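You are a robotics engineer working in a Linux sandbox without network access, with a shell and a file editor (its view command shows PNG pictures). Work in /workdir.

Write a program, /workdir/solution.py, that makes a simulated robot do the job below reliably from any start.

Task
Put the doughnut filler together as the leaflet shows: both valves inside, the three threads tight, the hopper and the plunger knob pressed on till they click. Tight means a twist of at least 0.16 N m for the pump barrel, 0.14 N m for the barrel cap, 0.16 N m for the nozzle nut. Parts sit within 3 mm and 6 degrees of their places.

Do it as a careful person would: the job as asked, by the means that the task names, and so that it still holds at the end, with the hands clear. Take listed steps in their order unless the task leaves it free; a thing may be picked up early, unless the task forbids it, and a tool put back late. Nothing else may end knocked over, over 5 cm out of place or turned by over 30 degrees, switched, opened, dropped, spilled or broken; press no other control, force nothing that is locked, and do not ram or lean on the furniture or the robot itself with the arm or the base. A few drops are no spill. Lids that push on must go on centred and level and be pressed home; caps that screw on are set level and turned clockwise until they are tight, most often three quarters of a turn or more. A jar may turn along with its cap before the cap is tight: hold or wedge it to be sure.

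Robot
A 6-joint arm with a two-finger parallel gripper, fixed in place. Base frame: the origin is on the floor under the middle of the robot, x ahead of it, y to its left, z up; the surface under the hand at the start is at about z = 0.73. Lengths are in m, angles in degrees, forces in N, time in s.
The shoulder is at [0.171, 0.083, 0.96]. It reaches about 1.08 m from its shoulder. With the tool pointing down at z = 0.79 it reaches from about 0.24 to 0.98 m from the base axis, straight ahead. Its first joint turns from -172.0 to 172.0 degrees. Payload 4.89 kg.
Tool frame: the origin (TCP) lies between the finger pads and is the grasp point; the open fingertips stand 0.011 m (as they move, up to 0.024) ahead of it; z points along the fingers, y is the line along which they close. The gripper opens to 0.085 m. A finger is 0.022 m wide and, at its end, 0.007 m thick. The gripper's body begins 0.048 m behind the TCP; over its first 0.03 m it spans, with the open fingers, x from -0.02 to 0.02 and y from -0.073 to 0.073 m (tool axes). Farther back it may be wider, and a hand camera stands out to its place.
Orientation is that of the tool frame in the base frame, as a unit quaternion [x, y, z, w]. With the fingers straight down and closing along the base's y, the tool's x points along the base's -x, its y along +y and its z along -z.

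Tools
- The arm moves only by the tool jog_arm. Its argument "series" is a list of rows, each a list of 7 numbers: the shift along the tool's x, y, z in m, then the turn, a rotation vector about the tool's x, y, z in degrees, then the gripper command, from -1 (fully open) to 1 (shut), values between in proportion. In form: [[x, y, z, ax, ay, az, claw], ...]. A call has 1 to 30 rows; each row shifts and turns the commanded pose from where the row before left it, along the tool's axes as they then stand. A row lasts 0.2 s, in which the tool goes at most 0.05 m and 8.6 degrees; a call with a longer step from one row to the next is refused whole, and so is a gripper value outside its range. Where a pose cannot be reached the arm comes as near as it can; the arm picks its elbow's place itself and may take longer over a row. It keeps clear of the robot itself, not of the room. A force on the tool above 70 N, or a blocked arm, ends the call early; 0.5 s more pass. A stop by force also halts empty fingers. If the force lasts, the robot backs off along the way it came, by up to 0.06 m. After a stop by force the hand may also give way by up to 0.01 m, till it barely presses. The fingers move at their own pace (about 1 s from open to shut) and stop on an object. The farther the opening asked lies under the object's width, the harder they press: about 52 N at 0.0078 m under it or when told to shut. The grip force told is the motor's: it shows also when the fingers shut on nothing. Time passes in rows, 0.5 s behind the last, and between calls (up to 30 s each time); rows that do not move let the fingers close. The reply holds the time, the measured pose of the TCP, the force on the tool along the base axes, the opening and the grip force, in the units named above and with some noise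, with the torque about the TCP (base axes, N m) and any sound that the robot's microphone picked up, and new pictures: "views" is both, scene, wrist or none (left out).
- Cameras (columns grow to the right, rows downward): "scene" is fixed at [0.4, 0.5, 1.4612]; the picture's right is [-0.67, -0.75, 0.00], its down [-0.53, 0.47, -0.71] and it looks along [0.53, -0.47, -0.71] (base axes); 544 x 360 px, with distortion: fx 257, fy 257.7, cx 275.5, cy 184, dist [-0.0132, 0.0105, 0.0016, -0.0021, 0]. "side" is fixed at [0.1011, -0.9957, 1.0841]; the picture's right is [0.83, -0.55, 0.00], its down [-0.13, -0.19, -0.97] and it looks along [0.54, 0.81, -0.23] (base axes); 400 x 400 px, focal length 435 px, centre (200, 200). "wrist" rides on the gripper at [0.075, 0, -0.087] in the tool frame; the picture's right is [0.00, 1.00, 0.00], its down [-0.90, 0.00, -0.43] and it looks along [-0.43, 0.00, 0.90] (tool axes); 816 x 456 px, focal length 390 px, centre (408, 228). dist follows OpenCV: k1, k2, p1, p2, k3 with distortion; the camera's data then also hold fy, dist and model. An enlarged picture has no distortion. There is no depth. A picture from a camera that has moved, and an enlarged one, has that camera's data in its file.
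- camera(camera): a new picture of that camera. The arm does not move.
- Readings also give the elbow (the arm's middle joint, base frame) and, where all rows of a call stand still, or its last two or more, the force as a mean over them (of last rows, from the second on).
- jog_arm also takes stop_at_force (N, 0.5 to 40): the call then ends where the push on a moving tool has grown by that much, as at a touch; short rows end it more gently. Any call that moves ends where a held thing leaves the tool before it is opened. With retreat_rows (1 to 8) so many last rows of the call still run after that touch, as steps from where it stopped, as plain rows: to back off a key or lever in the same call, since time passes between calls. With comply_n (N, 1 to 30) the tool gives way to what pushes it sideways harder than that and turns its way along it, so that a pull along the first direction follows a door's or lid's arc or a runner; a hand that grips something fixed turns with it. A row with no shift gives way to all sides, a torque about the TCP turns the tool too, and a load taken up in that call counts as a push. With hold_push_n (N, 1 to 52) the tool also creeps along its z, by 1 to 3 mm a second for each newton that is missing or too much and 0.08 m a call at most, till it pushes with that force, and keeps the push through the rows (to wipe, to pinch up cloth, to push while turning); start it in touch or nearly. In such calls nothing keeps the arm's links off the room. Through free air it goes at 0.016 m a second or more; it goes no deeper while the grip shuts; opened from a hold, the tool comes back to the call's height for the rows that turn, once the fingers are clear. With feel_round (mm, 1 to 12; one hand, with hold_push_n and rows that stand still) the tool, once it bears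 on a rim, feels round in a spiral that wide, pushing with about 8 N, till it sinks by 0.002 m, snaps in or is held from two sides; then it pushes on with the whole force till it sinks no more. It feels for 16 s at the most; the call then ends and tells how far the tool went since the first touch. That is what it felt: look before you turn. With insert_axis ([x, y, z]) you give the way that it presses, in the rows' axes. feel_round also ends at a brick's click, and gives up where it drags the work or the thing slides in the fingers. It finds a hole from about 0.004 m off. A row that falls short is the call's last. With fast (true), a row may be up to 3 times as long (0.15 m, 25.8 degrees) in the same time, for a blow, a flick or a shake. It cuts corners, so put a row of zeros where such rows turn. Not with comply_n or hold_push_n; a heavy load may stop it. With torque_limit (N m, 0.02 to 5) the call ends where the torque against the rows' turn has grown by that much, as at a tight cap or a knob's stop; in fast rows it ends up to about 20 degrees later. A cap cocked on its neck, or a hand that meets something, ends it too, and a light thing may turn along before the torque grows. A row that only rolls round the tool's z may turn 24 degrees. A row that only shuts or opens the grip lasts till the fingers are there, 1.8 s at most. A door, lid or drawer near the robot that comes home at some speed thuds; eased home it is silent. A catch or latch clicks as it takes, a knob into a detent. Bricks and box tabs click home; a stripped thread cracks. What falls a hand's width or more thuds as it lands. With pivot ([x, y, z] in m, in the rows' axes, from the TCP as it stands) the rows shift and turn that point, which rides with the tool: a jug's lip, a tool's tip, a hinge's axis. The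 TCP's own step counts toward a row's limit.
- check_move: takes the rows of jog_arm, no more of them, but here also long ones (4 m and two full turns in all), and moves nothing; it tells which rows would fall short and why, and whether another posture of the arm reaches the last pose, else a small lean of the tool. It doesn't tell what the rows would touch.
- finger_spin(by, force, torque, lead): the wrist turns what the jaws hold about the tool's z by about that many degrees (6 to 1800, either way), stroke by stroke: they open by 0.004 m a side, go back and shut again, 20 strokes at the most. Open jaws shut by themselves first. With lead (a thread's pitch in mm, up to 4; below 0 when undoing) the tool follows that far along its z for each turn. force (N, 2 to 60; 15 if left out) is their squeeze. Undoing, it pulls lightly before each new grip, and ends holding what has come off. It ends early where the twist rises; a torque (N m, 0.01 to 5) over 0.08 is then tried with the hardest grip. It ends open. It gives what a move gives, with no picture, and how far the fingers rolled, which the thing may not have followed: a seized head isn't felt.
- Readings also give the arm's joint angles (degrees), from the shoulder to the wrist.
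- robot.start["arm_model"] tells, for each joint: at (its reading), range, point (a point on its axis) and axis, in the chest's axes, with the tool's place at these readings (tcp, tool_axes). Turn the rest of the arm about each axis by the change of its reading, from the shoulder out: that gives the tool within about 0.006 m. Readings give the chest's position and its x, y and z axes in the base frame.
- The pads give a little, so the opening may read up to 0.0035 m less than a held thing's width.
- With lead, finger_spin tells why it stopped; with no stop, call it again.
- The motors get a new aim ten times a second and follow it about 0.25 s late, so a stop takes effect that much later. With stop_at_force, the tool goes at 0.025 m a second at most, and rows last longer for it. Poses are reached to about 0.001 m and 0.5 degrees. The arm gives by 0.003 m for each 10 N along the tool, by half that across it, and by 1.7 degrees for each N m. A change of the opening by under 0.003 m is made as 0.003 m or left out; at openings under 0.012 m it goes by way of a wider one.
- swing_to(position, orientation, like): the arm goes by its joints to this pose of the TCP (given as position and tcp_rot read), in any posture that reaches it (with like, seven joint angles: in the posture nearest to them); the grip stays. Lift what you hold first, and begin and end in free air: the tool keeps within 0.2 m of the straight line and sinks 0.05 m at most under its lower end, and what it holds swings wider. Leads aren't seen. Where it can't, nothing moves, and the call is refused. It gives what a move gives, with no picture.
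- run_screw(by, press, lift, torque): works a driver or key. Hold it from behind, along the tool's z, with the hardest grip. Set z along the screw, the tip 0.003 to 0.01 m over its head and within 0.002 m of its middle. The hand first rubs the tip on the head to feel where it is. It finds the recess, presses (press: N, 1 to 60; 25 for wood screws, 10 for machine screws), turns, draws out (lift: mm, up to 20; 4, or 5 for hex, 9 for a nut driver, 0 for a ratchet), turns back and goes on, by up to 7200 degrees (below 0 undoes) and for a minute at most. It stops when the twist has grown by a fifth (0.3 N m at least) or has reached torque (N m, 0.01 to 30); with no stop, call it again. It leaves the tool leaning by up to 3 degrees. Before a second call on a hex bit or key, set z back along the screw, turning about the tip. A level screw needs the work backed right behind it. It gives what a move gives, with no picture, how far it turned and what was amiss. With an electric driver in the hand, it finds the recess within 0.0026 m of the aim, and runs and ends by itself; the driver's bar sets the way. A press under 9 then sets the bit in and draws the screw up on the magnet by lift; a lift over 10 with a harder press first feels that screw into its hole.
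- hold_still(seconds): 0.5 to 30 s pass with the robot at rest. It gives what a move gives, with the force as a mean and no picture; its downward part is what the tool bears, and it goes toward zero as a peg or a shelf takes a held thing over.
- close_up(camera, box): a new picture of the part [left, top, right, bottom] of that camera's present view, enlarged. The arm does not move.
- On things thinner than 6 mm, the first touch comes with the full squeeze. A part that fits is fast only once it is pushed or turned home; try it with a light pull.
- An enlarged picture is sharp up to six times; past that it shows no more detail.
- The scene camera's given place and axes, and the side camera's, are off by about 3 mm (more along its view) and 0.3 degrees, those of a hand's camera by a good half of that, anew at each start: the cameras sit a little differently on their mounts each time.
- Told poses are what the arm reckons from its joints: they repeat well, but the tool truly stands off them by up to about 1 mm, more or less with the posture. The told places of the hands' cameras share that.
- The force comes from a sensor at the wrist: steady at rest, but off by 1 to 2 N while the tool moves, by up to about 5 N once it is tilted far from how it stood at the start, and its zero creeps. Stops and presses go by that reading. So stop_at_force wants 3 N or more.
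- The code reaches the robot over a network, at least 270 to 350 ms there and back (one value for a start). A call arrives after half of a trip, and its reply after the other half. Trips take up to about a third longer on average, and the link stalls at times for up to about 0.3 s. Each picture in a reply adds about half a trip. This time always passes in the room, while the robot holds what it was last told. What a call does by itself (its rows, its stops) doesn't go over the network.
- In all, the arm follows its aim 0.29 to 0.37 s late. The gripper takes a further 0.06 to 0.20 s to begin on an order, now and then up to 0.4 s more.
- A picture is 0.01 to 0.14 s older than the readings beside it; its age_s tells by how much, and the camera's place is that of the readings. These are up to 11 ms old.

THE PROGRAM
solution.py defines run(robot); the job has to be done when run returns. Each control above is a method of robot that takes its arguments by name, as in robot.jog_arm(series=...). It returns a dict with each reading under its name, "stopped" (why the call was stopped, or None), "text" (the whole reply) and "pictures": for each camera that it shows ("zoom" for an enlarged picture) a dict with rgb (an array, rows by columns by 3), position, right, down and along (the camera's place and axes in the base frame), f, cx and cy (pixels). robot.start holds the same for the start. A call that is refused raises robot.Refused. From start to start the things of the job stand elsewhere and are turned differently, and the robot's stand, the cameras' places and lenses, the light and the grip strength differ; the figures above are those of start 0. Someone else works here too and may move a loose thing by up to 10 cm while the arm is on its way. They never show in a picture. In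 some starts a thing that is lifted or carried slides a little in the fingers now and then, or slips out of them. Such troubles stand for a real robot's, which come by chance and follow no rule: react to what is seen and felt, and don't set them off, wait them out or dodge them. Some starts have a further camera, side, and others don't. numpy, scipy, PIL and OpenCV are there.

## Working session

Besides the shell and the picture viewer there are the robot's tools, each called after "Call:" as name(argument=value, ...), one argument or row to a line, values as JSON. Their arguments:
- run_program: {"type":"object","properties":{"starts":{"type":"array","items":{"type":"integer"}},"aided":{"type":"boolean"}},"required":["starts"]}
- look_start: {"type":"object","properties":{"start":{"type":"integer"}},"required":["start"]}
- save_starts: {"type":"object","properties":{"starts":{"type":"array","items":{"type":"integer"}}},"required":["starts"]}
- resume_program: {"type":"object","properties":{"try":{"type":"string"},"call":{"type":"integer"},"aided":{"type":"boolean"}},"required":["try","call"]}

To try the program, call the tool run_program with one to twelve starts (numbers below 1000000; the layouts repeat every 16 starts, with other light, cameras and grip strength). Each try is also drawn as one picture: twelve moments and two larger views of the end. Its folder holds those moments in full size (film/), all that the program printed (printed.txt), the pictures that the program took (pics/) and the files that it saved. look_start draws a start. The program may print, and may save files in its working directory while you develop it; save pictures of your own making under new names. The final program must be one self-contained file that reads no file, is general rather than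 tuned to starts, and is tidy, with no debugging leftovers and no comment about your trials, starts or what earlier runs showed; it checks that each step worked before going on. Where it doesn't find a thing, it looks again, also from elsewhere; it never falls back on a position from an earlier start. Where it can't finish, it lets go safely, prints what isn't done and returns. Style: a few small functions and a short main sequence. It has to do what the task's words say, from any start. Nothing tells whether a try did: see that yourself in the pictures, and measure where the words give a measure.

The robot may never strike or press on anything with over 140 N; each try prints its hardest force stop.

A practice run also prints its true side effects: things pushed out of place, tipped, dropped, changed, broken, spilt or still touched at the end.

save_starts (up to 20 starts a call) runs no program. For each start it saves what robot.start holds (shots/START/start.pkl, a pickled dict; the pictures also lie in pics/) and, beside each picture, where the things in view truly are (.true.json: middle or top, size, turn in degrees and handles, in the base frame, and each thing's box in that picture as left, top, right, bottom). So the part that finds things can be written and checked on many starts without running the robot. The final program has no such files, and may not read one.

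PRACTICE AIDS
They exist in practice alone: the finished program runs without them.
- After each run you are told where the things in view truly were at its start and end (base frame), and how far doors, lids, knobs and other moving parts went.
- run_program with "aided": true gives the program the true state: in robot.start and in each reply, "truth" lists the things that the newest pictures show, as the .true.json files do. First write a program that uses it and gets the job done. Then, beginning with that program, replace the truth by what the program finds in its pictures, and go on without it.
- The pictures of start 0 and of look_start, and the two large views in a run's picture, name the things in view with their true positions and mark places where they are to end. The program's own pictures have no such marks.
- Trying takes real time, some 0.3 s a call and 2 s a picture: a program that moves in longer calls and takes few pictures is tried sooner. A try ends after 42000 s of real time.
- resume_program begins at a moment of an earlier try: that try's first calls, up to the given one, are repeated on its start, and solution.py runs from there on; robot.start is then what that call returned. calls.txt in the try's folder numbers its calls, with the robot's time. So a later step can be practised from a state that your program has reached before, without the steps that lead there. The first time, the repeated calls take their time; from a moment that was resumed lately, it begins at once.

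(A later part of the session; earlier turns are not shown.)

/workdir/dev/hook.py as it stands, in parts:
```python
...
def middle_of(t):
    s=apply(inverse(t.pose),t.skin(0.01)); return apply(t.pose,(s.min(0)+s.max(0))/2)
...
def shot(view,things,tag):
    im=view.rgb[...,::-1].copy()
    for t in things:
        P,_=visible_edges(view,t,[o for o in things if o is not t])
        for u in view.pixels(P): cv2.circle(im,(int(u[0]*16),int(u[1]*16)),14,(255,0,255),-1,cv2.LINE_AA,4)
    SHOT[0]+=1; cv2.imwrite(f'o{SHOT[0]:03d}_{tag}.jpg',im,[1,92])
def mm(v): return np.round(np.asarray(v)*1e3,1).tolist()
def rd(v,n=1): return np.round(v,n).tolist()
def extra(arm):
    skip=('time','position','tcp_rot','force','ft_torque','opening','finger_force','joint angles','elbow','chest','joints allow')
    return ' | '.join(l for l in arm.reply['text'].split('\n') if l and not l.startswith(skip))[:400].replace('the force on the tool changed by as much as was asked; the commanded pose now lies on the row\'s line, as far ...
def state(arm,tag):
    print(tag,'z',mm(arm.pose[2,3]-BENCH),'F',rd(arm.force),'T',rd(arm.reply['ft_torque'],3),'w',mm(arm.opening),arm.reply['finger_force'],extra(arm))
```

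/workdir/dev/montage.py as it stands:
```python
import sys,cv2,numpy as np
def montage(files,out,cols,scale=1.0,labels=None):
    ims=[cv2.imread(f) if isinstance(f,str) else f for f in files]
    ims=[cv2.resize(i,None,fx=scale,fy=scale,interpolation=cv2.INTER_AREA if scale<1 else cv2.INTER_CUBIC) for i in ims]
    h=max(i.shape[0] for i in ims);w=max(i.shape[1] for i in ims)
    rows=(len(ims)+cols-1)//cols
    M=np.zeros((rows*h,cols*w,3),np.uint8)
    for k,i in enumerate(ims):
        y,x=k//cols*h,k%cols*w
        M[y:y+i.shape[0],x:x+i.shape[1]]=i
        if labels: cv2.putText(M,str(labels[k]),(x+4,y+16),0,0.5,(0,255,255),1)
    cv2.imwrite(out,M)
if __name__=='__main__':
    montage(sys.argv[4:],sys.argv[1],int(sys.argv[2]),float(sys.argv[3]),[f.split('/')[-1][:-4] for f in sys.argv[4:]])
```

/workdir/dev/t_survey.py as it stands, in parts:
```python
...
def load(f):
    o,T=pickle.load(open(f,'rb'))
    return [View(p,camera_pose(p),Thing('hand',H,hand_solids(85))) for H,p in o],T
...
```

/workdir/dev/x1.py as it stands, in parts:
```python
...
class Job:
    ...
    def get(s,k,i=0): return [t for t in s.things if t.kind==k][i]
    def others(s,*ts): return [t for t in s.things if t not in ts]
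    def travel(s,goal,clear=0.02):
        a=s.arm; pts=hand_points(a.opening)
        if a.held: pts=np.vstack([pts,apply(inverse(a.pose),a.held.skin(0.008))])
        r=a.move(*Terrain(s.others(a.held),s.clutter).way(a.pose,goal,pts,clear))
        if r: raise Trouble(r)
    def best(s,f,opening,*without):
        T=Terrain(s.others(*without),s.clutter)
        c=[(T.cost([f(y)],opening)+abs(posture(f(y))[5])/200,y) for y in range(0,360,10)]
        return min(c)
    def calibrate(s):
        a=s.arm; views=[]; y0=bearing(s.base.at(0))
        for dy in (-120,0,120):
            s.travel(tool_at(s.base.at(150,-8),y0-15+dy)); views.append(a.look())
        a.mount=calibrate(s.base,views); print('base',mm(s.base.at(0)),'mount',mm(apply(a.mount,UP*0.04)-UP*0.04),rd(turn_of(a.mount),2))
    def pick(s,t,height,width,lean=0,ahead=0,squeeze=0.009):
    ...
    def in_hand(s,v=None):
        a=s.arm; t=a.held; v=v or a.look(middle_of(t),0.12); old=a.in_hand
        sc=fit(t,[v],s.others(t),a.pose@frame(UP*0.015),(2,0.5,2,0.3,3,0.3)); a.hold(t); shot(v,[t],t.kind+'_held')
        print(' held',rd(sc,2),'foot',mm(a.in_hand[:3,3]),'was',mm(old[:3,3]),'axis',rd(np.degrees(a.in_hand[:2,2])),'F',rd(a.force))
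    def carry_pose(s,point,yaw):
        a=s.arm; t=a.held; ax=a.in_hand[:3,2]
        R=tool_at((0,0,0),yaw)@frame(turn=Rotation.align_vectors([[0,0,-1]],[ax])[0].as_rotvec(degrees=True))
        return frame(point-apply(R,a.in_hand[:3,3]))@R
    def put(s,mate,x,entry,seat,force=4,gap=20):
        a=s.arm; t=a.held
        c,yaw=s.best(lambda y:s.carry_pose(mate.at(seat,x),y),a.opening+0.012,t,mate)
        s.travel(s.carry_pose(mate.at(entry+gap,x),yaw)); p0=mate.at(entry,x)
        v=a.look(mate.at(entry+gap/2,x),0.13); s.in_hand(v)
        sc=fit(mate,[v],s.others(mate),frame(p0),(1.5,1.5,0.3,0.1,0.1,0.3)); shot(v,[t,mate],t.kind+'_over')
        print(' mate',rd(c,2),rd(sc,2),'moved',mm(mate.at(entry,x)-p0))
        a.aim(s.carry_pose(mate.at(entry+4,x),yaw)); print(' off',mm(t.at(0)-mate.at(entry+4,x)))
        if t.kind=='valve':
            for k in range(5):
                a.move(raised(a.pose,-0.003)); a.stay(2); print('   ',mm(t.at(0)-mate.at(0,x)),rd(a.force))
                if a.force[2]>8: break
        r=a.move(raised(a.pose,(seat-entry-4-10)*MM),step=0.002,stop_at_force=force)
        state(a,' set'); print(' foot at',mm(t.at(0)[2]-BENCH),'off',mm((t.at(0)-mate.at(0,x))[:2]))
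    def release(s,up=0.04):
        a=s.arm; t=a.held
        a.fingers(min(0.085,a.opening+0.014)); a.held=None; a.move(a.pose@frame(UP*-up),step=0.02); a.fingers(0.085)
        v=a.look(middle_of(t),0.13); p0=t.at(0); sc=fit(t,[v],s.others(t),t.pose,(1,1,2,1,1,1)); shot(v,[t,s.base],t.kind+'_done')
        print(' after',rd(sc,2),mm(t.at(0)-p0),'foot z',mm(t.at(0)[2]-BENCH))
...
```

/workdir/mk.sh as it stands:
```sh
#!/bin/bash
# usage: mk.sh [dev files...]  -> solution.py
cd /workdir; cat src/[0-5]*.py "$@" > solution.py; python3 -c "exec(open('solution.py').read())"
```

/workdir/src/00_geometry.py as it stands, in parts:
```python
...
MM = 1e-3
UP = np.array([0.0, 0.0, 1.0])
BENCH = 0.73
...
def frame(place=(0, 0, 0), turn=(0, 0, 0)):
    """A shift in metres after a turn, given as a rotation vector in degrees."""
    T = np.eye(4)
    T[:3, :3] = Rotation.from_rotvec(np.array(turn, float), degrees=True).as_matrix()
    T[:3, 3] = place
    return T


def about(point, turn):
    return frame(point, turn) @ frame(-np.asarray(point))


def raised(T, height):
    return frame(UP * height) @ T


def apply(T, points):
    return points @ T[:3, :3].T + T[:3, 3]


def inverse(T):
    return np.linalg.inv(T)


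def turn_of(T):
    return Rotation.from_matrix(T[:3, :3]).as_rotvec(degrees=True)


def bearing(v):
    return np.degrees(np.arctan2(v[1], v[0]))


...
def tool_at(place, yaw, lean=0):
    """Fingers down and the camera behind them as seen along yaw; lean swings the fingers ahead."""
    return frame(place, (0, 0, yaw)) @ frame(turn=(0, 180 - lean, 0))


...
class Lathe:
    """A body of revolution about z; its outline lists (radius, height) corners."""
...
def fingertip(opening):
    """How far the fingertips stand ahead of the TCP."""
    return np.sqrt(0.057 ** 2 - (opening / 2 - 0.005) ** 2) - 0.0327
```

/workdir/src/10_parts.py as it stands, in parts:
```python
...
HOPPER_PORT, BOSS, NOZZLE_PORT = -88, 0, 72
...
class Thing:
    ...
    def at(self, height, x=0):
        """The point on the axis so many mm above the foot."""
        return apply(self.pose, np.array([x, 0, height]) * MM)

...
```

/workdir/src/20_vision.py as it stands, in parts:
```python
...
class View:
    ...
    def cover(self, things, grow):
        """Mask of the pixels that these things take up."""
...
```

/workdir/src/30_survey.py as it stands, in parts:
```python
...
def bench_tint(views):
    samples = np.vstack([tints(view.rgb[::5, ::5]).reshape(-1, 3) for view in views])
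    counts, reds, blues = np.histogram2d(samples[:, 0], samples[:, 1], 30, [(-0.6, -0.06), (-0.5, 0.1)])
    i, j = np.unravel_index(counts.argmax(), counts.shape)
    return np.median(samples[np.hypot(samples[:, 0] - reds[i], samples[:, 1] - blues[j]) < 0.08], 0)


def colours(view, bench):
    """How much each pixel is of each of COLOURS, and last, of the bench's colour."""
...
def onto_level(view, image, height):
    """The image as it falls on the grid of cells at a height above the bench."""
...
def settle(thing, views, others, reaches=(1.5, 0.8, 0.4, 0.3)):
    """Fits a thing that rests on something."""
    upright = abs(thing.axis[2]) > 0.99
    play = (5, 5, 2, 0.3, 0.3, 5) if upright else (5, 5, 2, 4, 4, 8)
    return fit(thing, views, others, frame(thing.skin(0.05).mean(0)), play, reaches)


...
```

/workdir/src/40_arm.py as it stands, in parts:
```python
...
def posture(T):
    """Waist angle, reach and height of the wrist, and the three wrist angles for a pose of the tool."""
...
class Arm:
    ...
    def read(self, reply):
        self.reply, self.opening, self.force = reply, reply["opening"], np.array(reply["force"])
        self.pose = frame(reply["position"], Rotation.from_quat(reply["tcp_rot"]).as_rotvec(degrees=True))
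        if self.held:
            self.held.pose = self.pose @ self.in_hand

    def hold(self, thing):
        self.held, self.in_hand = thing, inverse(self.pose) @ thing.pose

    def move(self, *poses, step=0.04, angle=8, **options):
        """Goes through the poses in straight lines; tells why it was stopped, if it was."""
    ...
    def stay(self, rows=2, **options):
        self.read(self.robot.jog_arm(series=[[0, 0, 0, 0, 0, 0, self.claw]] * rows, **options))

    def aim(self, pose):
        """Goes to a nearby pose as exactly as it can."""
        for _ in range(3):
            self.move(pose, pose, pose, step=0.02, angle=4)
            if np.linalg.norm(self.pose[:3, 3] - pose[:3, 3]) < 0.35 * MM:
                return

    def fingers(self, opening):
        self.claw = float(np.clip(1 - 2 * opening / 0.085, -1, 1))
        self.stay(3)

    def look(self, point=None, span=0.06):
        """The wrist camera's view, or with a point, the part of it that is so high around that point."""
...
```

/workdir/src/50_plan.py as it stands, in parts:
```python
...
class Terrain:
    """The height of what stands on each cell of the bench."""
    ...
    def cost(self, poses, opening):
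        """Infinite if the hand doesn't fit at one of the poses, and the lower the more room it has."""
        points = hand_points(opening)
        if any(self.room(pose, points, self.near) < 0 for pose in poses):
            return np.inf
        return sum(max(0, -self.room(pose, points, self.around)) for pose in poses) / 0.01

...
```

View /workdir/tmp/a.png

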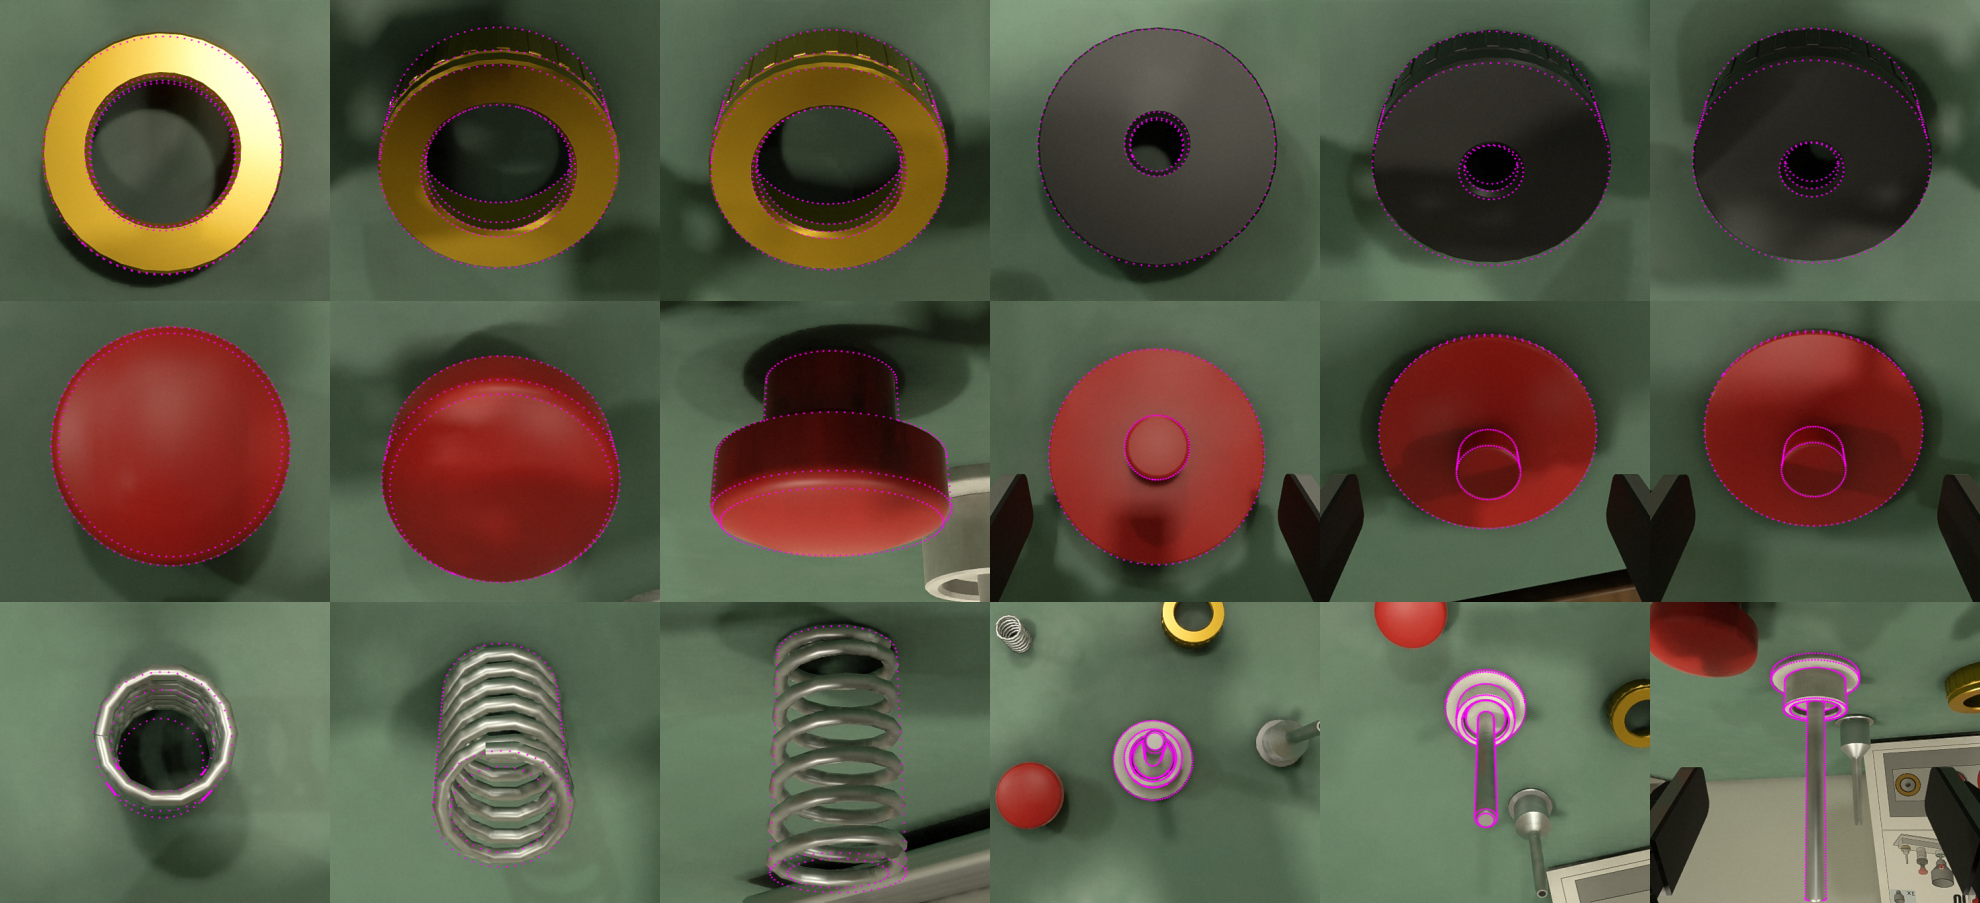

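```bash
cd /workdir && python3 - <<'E'
import re
s=open('src/10_parts.py').read()
new={'valve':'[(0, 0), (3.1, 0), (3.9, 0.9), (3.9, 8.3), (10.9, 8.3), (10.9, 11.4), (5.9, 11.4), (5.9, 33.5), (4.4, 36), (0, 36)]',
'nozzle':'[(10, 0), (15.5, 0), (15.5, 2.7), (12.2, 2.7), (12.2, 23), (3.8, 31.8), (3.8, 80), (2.6, 84), (0, 84),\n                      (0, 30), (10, 21)]',
'nut':'[(16.6, 0), (20.9, 0), (20.9, 15.3), (20.4, 16), (13.4, 16), (12.7, 14.7), (12.7, 12.4), (16.6, 12.4)]',
'cap':'[(19.4, 0), (24, 0), (24, 15.4), (23.5, 16), (6.4, 16), (5.4, 14.5), (5.4, 12), (19.4, 12)]',
'knob':'[(5, 0), (12, 0), (12, 15.1), (19.8, 15.1), (19.8, 24.3), (18.3, 26.3), (0, 29), (0, 12), (5, 12)]',
'lid':'[(0, 0), (42, 0), (42, 6.5), (49, 6.5), (49, 9.7), (8.2, 12), (8.2, 19.3), (12.6, 19.3), (12.6, 33), (0, 34)]',
'spring':'[(6.1, 0), (8.4, 0), (8.4, 30), (6.1, 30)]',
'piston':'[(0, 0), (12.7, 0), (12.7, 13.4), (4.9, 13.4), (4.9, 113.4), (3.7, 115), (0, 115)]'}
for k,v in new.items():
    s,n=re.subn(r'"%s": \[Lathe\(\[.*?\]\)\],'%k,lambda m:'"%s": [Lathe(%s)],'%(k,v),s,flags=re.S,count=1); assert n==1
open('src/10_parts.py','w').write(s)
s=open('dev/x1.py').read()
i=s.index("        if t.kind=='valve':"); j=s.index("        r=a.move(raised(a.pose,(seat")
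s=s[:i]+s[j:]
s=s.replace("        a.aim(s.carry_pose(mate.at(entry+4,x),yaw));","        a.aim(s.carry_pose(mate.at(entry+4,x),yaw)); s.F0=a.force; s.T0=np.array(a.reply['ft_torque']);")
s=s.replace("def put(s,mate,x,entry,seat,force=4,gap=20):","def put(s,mate,x,entry,seat,force=4,gap=20,yaw=None):").replace("        c,yaw=s.best(lambda y:s.carry_pose","        c,yaw=(0,yaw) if yaw is not None else s.best(lambda y:s.carry_pose")
s+='''    def wrench(s,point,n=4):
        a=s.arm; F=[];T=[]
        for _ in range(n): a.stay(1); F.append(a.force); T.append(a.reply['ft_torque'])
        F=np.mean(F,0)-s.F0; T=np.mean(T,0)-s.T0+np.cross(a.pose[:3,3]-point,F)
        return F,T
    def turn(s,point,by,limit,rate=7.5):
        a=s.arm; piv=apply(inverse(a.pose),point); rv=a.pose[:3,:3].T@(-UP*rate*np.sign(by)); old=a.pose
        a.read(a.robot.jog_arm(series=[[0,0,0,*rv.tolist(),a.claw]]*int(round(abs(by)/rate)),pivot=piv.tolist(),**({'torque_limit':limit} if limit else {})))
        return -turn_of(a.pose@inverse(old))[2],extra(a)
    def stand_up(s,t,h,width,inset=10):
        a=s.arm; v=None; s.travel(tool_at(middle_of(t)+UP*0.1,bearing(t.at(0))-15),0.04); v=a.look(); print('lying',settle(t,[v],s.others(t),(4,2,1,0.5))); shot(v,[t],'lying')
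        T=Terrain(s.others(t),s.clutter); C=[]
        for flip in (0,1):
            P=t.pose@about(UP*0.0375,(180*flip,0,0)); u=Thing(t.kind,P)
            for yaw,lean in ((bearing(u.axis),-50),(bearing(u.axis)+180,35)):
                G=tool_at(u.at(h),yaw,lean)@frame(UP*(inset*MM-fingertip(width)))
                C.append((T.cost([G,G@frame(UP*-0.05)],width+0.024)+abs(posture(G)[5])/200,len(C),G,P))
        print([rd(c[0],2) for c in C]); _,_,G,t.pose=min(C)
        s.travel(G@frame(UP*-0.05),0.04); a.fingers(width+0.024); a.move(G,step=0.005,stop_at_force=5); a.fingers(width-0.009); a.hold(t); state(a,' gripped')
        spot=middle_of(t)*(1,1,0)+UP*BENCH; a.move(raised(a.pose,0.04)); s.in_hand()
        c,yaw=s.best(lambda y:s.carry_pose(spot,y),width+0.024,t); print('stand',c,yaw)
        s.travel(s.carry_pose(spot+UP*0.015,yaw)); s.in_hand(); a.aim(s.carry_pose(spot+UP*0.005,yaw))
        a.move(raised(a.pose,-0.015),step=0.002,stop_at_force=4); state(a,' stood'); s.release(0.06)
'''
open('dev/x1.py','w').write(s)
E
cat > dev/m4.py <<'E'
def run(robot):
    j=Job(robot); a=j.arm
    j.calibrate()
    for i,x in enumerate((HOPPER_PORT,NOZZLE_PORT)):
        j.pick(j.get('valve',i),23,0.012); j.put(j.base,x,61 if i==0 else 55,41,force=15); j.release()
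    j.pick(j.get('nozzle'),47,0.0076); j.put(j.base,NOZZLE_PORT,78,55,force=10); j.release(0.06)
    n=j.get('nut'); j.pick(n,5,0.0418,-30,-4); j.put(j.get('nozzle'),0,84,-10,force=8,gap=8)
    print('@@@'); tot=0; done=False
    for stroke in range(6):
        for k in range(8):
            ax=n.at(8); d,e=j.turn(ax,15,0.6); tot+=d; F,T=j.wrench(ax); print(rd(tot,0),mm(a.pose[2,3]-BENCH),rd(F),rd(T,2),e[:90])
            if T[2]>0.7 or e: done=True; break
            a.move(frame(F*[0.15*MM,0.15*MM,0.3*MM])@a.pose)
        if done: break
        a.fingers(0.054); a.held=None; j.turn(j.base.at(50,NOZZLE_PORT),-120,None); a.stay(2); a.fingers(0.033); n.pose=frame((j.base.at(0,NOZZLE_PORT)-n.at(0))*(1,1,0))@n.pose; a.hold(n); print('regrip',j.wrench(n.at(8)))
    j.release(0.1)
    b=j.get('barrel'); j.stand_up(b,58,0.038); b.pose=frame(b.at(0)*(1,1,0)+UP*BENCH)
    j.pick(b,60,0.038); j.put(j.base,BOSS,50,40,force=8)
    for k in range(3):
        a.read(robot.finger_spin(by=400,force=30,torque=0.3,lead=3)); state(a,'spin')
        if 'twist' in a.reply['text'] or 'torque' in extra(a): break
E
./mk.sh dev/hook.py dev/x1.py dev/m4.py
```

```text
(no output)
```

Call:
run_program(
  starts=[0],
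  aided=true,
)

```text
start 0: the program ran to its end; ended at 778 s after 489 calls; force stops 0; side effects: none; picture: runs/013_start0/film.png
truly, at the start (base frame, m): filler base middle [0.576, -0.226, 0.76], turned -24.0 degrees; valve middle [0.779, 0.03, 0.748], turned 116.0 degrees; valve middle [0.687, -0.079, 0.748], turned 26.0 degrees; piston middle [0.734, -0.4, 0.791], turned -105.0 degrees; return spring middle [0.634, -0.546, 0.745], turned -73.0 degrees; filling nozzle middle [0.531, -0.548, 0.772], turned -78.0 degrees; hopper lid middle [0.434, 0.149, 0.747], turned -16.0 degrees; pump barrel middle [0.371, -0.397, 0.749], turned -177.0 degrees; barrel cap middle [0.768, -0.27, 0.738], turned 102.0 degrees; plunger knob middle [0.532, -0.378, 0.744], turned 149.0 degrees; nozzle nut middle [0.812, -0.461, 0.738], turned -2.0 degrees; hopper middle [0.666, 0.129, 0.776], turned 142.0 degrees
truly, at the end (base frame, m): filler base middle [0.576, -0.226, 0.76], turned -24.0 degrees; valve middle [0.506, -0.195, 0.789], turned 85.0 degrees; valve middle [0.652, -0.261, 0.789], turned 7.0 degrees; piston middle [0.734, -0.4, 0.791], turned -105.0 degrees; return spring middle [0.634, -0.546, 0.745], turned -73.0 degrees; filling nozzle middle [0.652, -0.261, 0.827], turned -65.0 degrees; hopper lid middle [0.434, 0.149, 0.747], turned -16.0 degrees; pump barrel middle [0.361, -0.466, 0.749], turned -118.0 degrees; barrel cap middle [0.768, -0.27, 0.738], turned 102.0 degrees; plunger knob middle [0.532, -0.378, 0.744], turned 149.0 degrees; nozzle nut middle [0.652, -0.261, 0.785], turned 99.0 degrees; hopper middle [0.666, 0.129, 0.776], turned 142.0 degrees; piston holder middle [0.734, -0.4, 0.741], turned -105.0 degrees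; draining board middle [0.648, 0.04, 0.739], turned -90.0 degrees; leaflet middle [0.917, -0.168, 0.863], turned -91.0 degrees; order ticket middle [0.598, -0.618, 0.769], turned -90.0 degrees
724317]))
492.0 73.3 [0.5, 4.6, 1.2] [-0.1, 0.11, 0.07] 
507.0 73.3 [-1.2, 2.7, -0.6] [-0.0, 0.22, 0.1] 
522.0 73.2 [0.8, 3.8, -0.3] [-0.17, 0.23, 0.16] 
538.0 73.1 [1.6, 3.8, -0.5] [-0.13, 0.29, 0.18] 
553.0 72.9 [-1.4, 1.4, -0.8] [-0.14, 0.15, 0.11] 
568.0 72.8 [4.2, 1.1, -1.5] [-0.06, 0.3, 0.1] 
582.0 72.7 [1.0, 0.6, -1.7] [-0.04, 0.1, 0.02] 
597.0 72.6 [0.6, 1.2, -1.5] [-0.03, 0.11, -0.02] 
regrip (array([0.3  , 4.125, 0.4  ]), array([-0.14751956,  0.09891615,  0.05447308]))
612.0 71.8 [1.7, 6.2, 0.9] [-0.17, 0.18, 0.09] 
627.0 72.0 [-1.4, 4.1, 0.3] [-0.16, 0.09, 0.1] 
642.0 72.0 [-1.0, 2.9, -0.6] [-0.11, 0.2, 0.11] 
657.0 71.8 [3.3, 3.3, -0.6] [-0.17, 0.22, 0.1] 
672.0 71.4 [-0.7, 0.9, -1.6] [-0.01, 0.18, 0.08] 
687.0 71.3 [5.6, 1.4, -0.8] [0.04, 0.69, 0.04] 
702.0 70.8 [2.9, 2.2, -0.3] [0.33, 0.86, 0.03] 
717.0 70.9 [2.7, -0.0, -0.3] [0.21, 0.29, -0.02] 
regrip (array([2.225, 2.85 , 0.3  ]), array([-0.20341584,  0.07840453,  0.01882444]))
 after 0.79 [0.1, 0.5, 4.1] foot z 48.2
lying 0.5416953584215928
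[0.39, 0.46, 0.19, 0.65]
 gripped z 25.3 F [1.0, 0.0, 1.5] T [-0.02, 0.03, 0.02] w 29.0 0.1 mean force: [0.95, 0.05, 1.56]
 held 0.08 foot [36.9, -0.0, 57.1] was [38.8, 0.0, 56.3] axis [-36.5, 0.0] F [0.8, 0.0, 1.3]
stand 0.015265549846032874 290
 held 0.22 foot [37.5, -0.2, 57.2] was [36.9, -0.0, 57.1] axis [-37.9, 0.1] F [0.2, -0.4, -0.1]
 stood z 58.2 F [-0.9, -0.4, -0.1] T [0.0, -0.1, 0.05] w 29.0 0.0 
 after 0.06 [-0.5, -0.2, -0.6] foot z -10.2
barrel cost 0.01 fit 0.08 moved [-0.5, -0.1, 0.8]
 gripped z 83.2 F [0.5, 0.9, 0.7] T [-0.13, 0.07, 0.01] w 29.0 0.2 mean force: [0.31, 0.9, 0.4]
 held 0.18 foot [-0.3, -0.1, 83.9] was [0.1, -0.2, 82.4] axis [-0.7, -0.1] F [0.6, 0.0, 0.3]
 held 0.17 foot [-1.0, -0.5, 85.9] was [-0.3, -0.1, 83.9] axis [-1.1, 0.1] F [0.1, 0.6, 0.5]
 mate 0.01 0.85 moved [0.2, -0.6, -0.1]
 off [-0.0, 0.0, -0.7]
 set z 114.8 F [0.3, 0.6, 0.2] T [-0.1, 0.04, 0.01] w 29.0 0.2 
 foot at 28.9 off [-0.3, 0.1]
spin z 114.8 F [-0.1, 0.0, 0.7] T [-0.01, -0.01, 0.01] w 0.0 38.3 mean force: [0.03, 0.3, 0.52] | fingers rolled: 0.0 | strokes: 0 | stopped: the jaws are shut, and hold nothing
spin z 114.8 F [-0.1, 0.4, 0.9] T [-0.07, -0.01, 0.0] w 0.0 38.2 mean force: [0.02, 0.28, 0.55] | fingers rolled: 0.0 | strokes: 0 | stopped: the jaws are shut, and hold nothing
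spin z 114.8 F [-0.1, 0.5, 0.5] T [-0.08, 0.0, 0.01] w 0.0 37.2 mean force: [0.02, 0.28, 0.57] | fingers rolled: 0.0 | strokes: 0 | stopped: the jaws are shut, and hold nothing
```

```bash
cd /workdir && sed -n '/^nut/,$p' runs/013_start0/printed.txt | cut -c1-200 | head -40
```

```text
nut cost 0.35 fit 0.86 moved [1.0, 0.7, 0.7]
 gripped z 26.3 F [1.0, 0.2, -0.3] T [-0.01, 0.1, 0.07] w 42.0 50.2 mean force: [0.78, 0.36, -0.21]
 held 0.87 foot [-6.2, 0.7, 25.8] was [-6.5, 0.7, 25.7] axis [28.2, -0.1] F [0.9, 0.9, -1.2]
 held 0.87 foot [-5.5, -0.2, 25.7] was [-6.2, 0.7, 25.8] axis [28.4, -0.1] F [0.7, 0.7, 0.9]
 mate 2.52 0.52 moved [0.1, 0.1, 0.1]
 off [-0.3, 0.1, 0.3]
 set z 80.3 F [0.0, 0.1, 0.6] T [0.01, 0.06, 0.01] w 42.0 50.2 stopped in row 18: F
 foot at 55.3 off [1.5, -0.1]
@@@
15.0 80.2 [-0.3, 3.0, -0.3] [-0.07, 0.09, 0.06] 
30.0 80.6 [0.4, 0.2, -0.7] [-0.02, 0.13, 0.03] 
45.0 80.0 [1.0, 0.6, -0.8] [-0.05, 0.23, 0.1] 
60.0 78.9 [-1.7, 2.7, -0.7] [-0.1, 0.2, 0.11] 
75.0 79.6 [1.0, 0.7, -1.3] [-0.05, 0.24, 0.1] 
90.0 79.4 [-0.4, 0.2, -2.0] [-0.02, 0.21, 0.07] 
105.0 78.5 [0.3, 0.5, -1.8] [0.0, 0.08, 0.01] 
120.0 78.1 [0.7, 0.5, -2.5] [0.03, 0.07, -0.01] 
regrip (array([-0.025, -2.25 ,  1.05 ]), array([-0.05574436,  0.02040513,  0.01323136]))
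135.0 77.2 [-2.5, -2.5, -0.0] [-0.01, -0.03, 0.06] 
150.0 77.1 [0.8, -0.2, -0.1] [-0.05, 0.2, 0.07] 
165.0 77.1 [-2.6, 1.8, 0.4] [0.02, -0.13, 0.1] 
180.0 76.8 [3.0, 2.8, -1.1] [0.03, 0.0, 0.13] 
194.0 76.3 [-2.4, 3.6, -0.8] [-0.09, -0.2, 0.11] 
210.0 76.4 [0.1, 0.8, -0.8] [-0.21, -0.12, 0.09] 
225.0 76.2 [1.7, 2.7, -1.2] [-0.22, -0.15, 0.05] 
240.0 76.2 [-0.9, 0.1, -1.4] [-0.07, -0.01, -0.03] 
regrip (array([0.825, 2.35 , 0.7  ]), array([ 0.02640998,  0.02922279, -0.02842755]))
254.0 76.0 [0.3, 5.3, 1.5] [-0.43, 0.16, 0.06] 
269.0 76.0 [-0.6, 3.8, -0.1] [-0.39, 0.4, 0.06] 
284.0 76.1 [2.8, 1.2, -0.4] [-0.31, 0.39, 0.09] 
299.0 75.6 [-1.3, 2.1, -0.8] [-0.11, 0.52, 0.08] 
314.0 75.6 [3.2, 0.7, -0.4] [-0.13, 0.52, 0.09] 
329.0 75.6 [-1.2, 2.8, -1.0] [-0.12, 0.13, 0.08] 
344.0 75.4 [3.3, 2.4, -1.0] [-0.1, 0.25, 0.08] 
359.0 75.5 [0.2, -1.1, -1.9] [0.1, 0.08, 0.03] 
regrip (array([0.7  , 0.7  , 0.275]), array([ 0.04743142,  0.06459044, -0.01878291]))
374.0 74.8 [0.5, 4.7, 0.6] [-0.04, 0.09, 0.06] 
389.0 74.6 [-0.0, 3.3, 0.6] [-0.09, 0.06, 0.09] 
403.0 74.4 [2.4, 1.0, -0.1] [-0.14, 0.19, 0.12] 
418.0 74.3 [-2.0, 1.6, -3.3] [-0.09, 0.06, 0.09] 
```

```bash
cd /workdir/runs/013_start0 && python3 ../../dev/montage.py ../../tmp/a.png 2 0.8 *nut_over* *nut_done* *lying* $(ls *barrel_held* | head -1); grep -n "" calls.txt | tail -62 | head -14 | cut -c1-220
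```

```text
428:428 661.1 s jog_arm
429:429 662.4 s jog_arm
430:430 663.6 s jog_arm
431:431 664.9 s jog_arm
432:432 667.3 s jog_arm
433:433 671.6 s jog_arm
434:434 673.0 s jog_arm
435:435 675.1 s jog_arm
436:436 676.4 s jog_arm
437:437 677.7 s jog_arm
438:438 679.0 s jog_arm
439:439 680.2 s jog_arm
440:440 682.3 s jog_arm
441:441 684.4 s jog_arm
```

View /workdir/tmp/a.png

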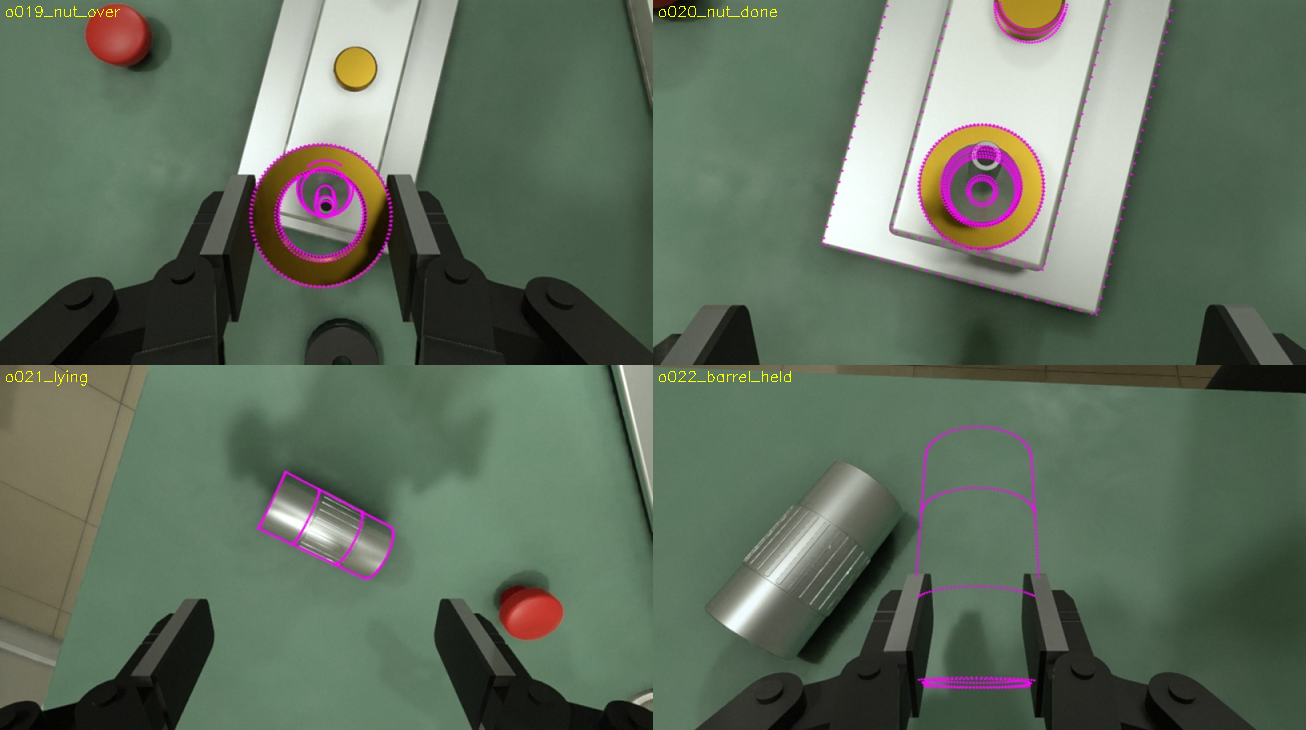

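```bash
cd /workdir
python3 - <<'E'
exec(open('/workdir/dev/t_survey.py').read().split("if __name__")[0])
ims=[]
for n in (32,47,38):
    views,T=load(f'runs/007_start{n}/survey.pkl'); b=bench_tint(views)
    seen=[np.float32(~v.cover([v.hand],3)) for v in views]
    C=[colours(v,b) for v in views]
    bare=np.array([onto_level(v,c[...,-1]*s,0) for v,c,s in zip(views,C,seen)])
    S=np.array([onto_level(v,s,0) for v,s in zip(views,seen)])
    G=np.array([onto_level(v,c[...,0]*s,0) for v,c,s in zip(views,C,seen)])
    ims+=[np.dstack([(G+1-S).min(0),bare.max(0),S.max(0)*0.3]),np.dstack([G.sum(0)/(S.sum(0)+.2),bare.sum(0)/(S.sum(0)+.2),S.sum(0)/12])]
cv2.imwrite('tmp/a.png',np.uint8(np.hstack(ims)*255))
E
```

```text
(no output)
```

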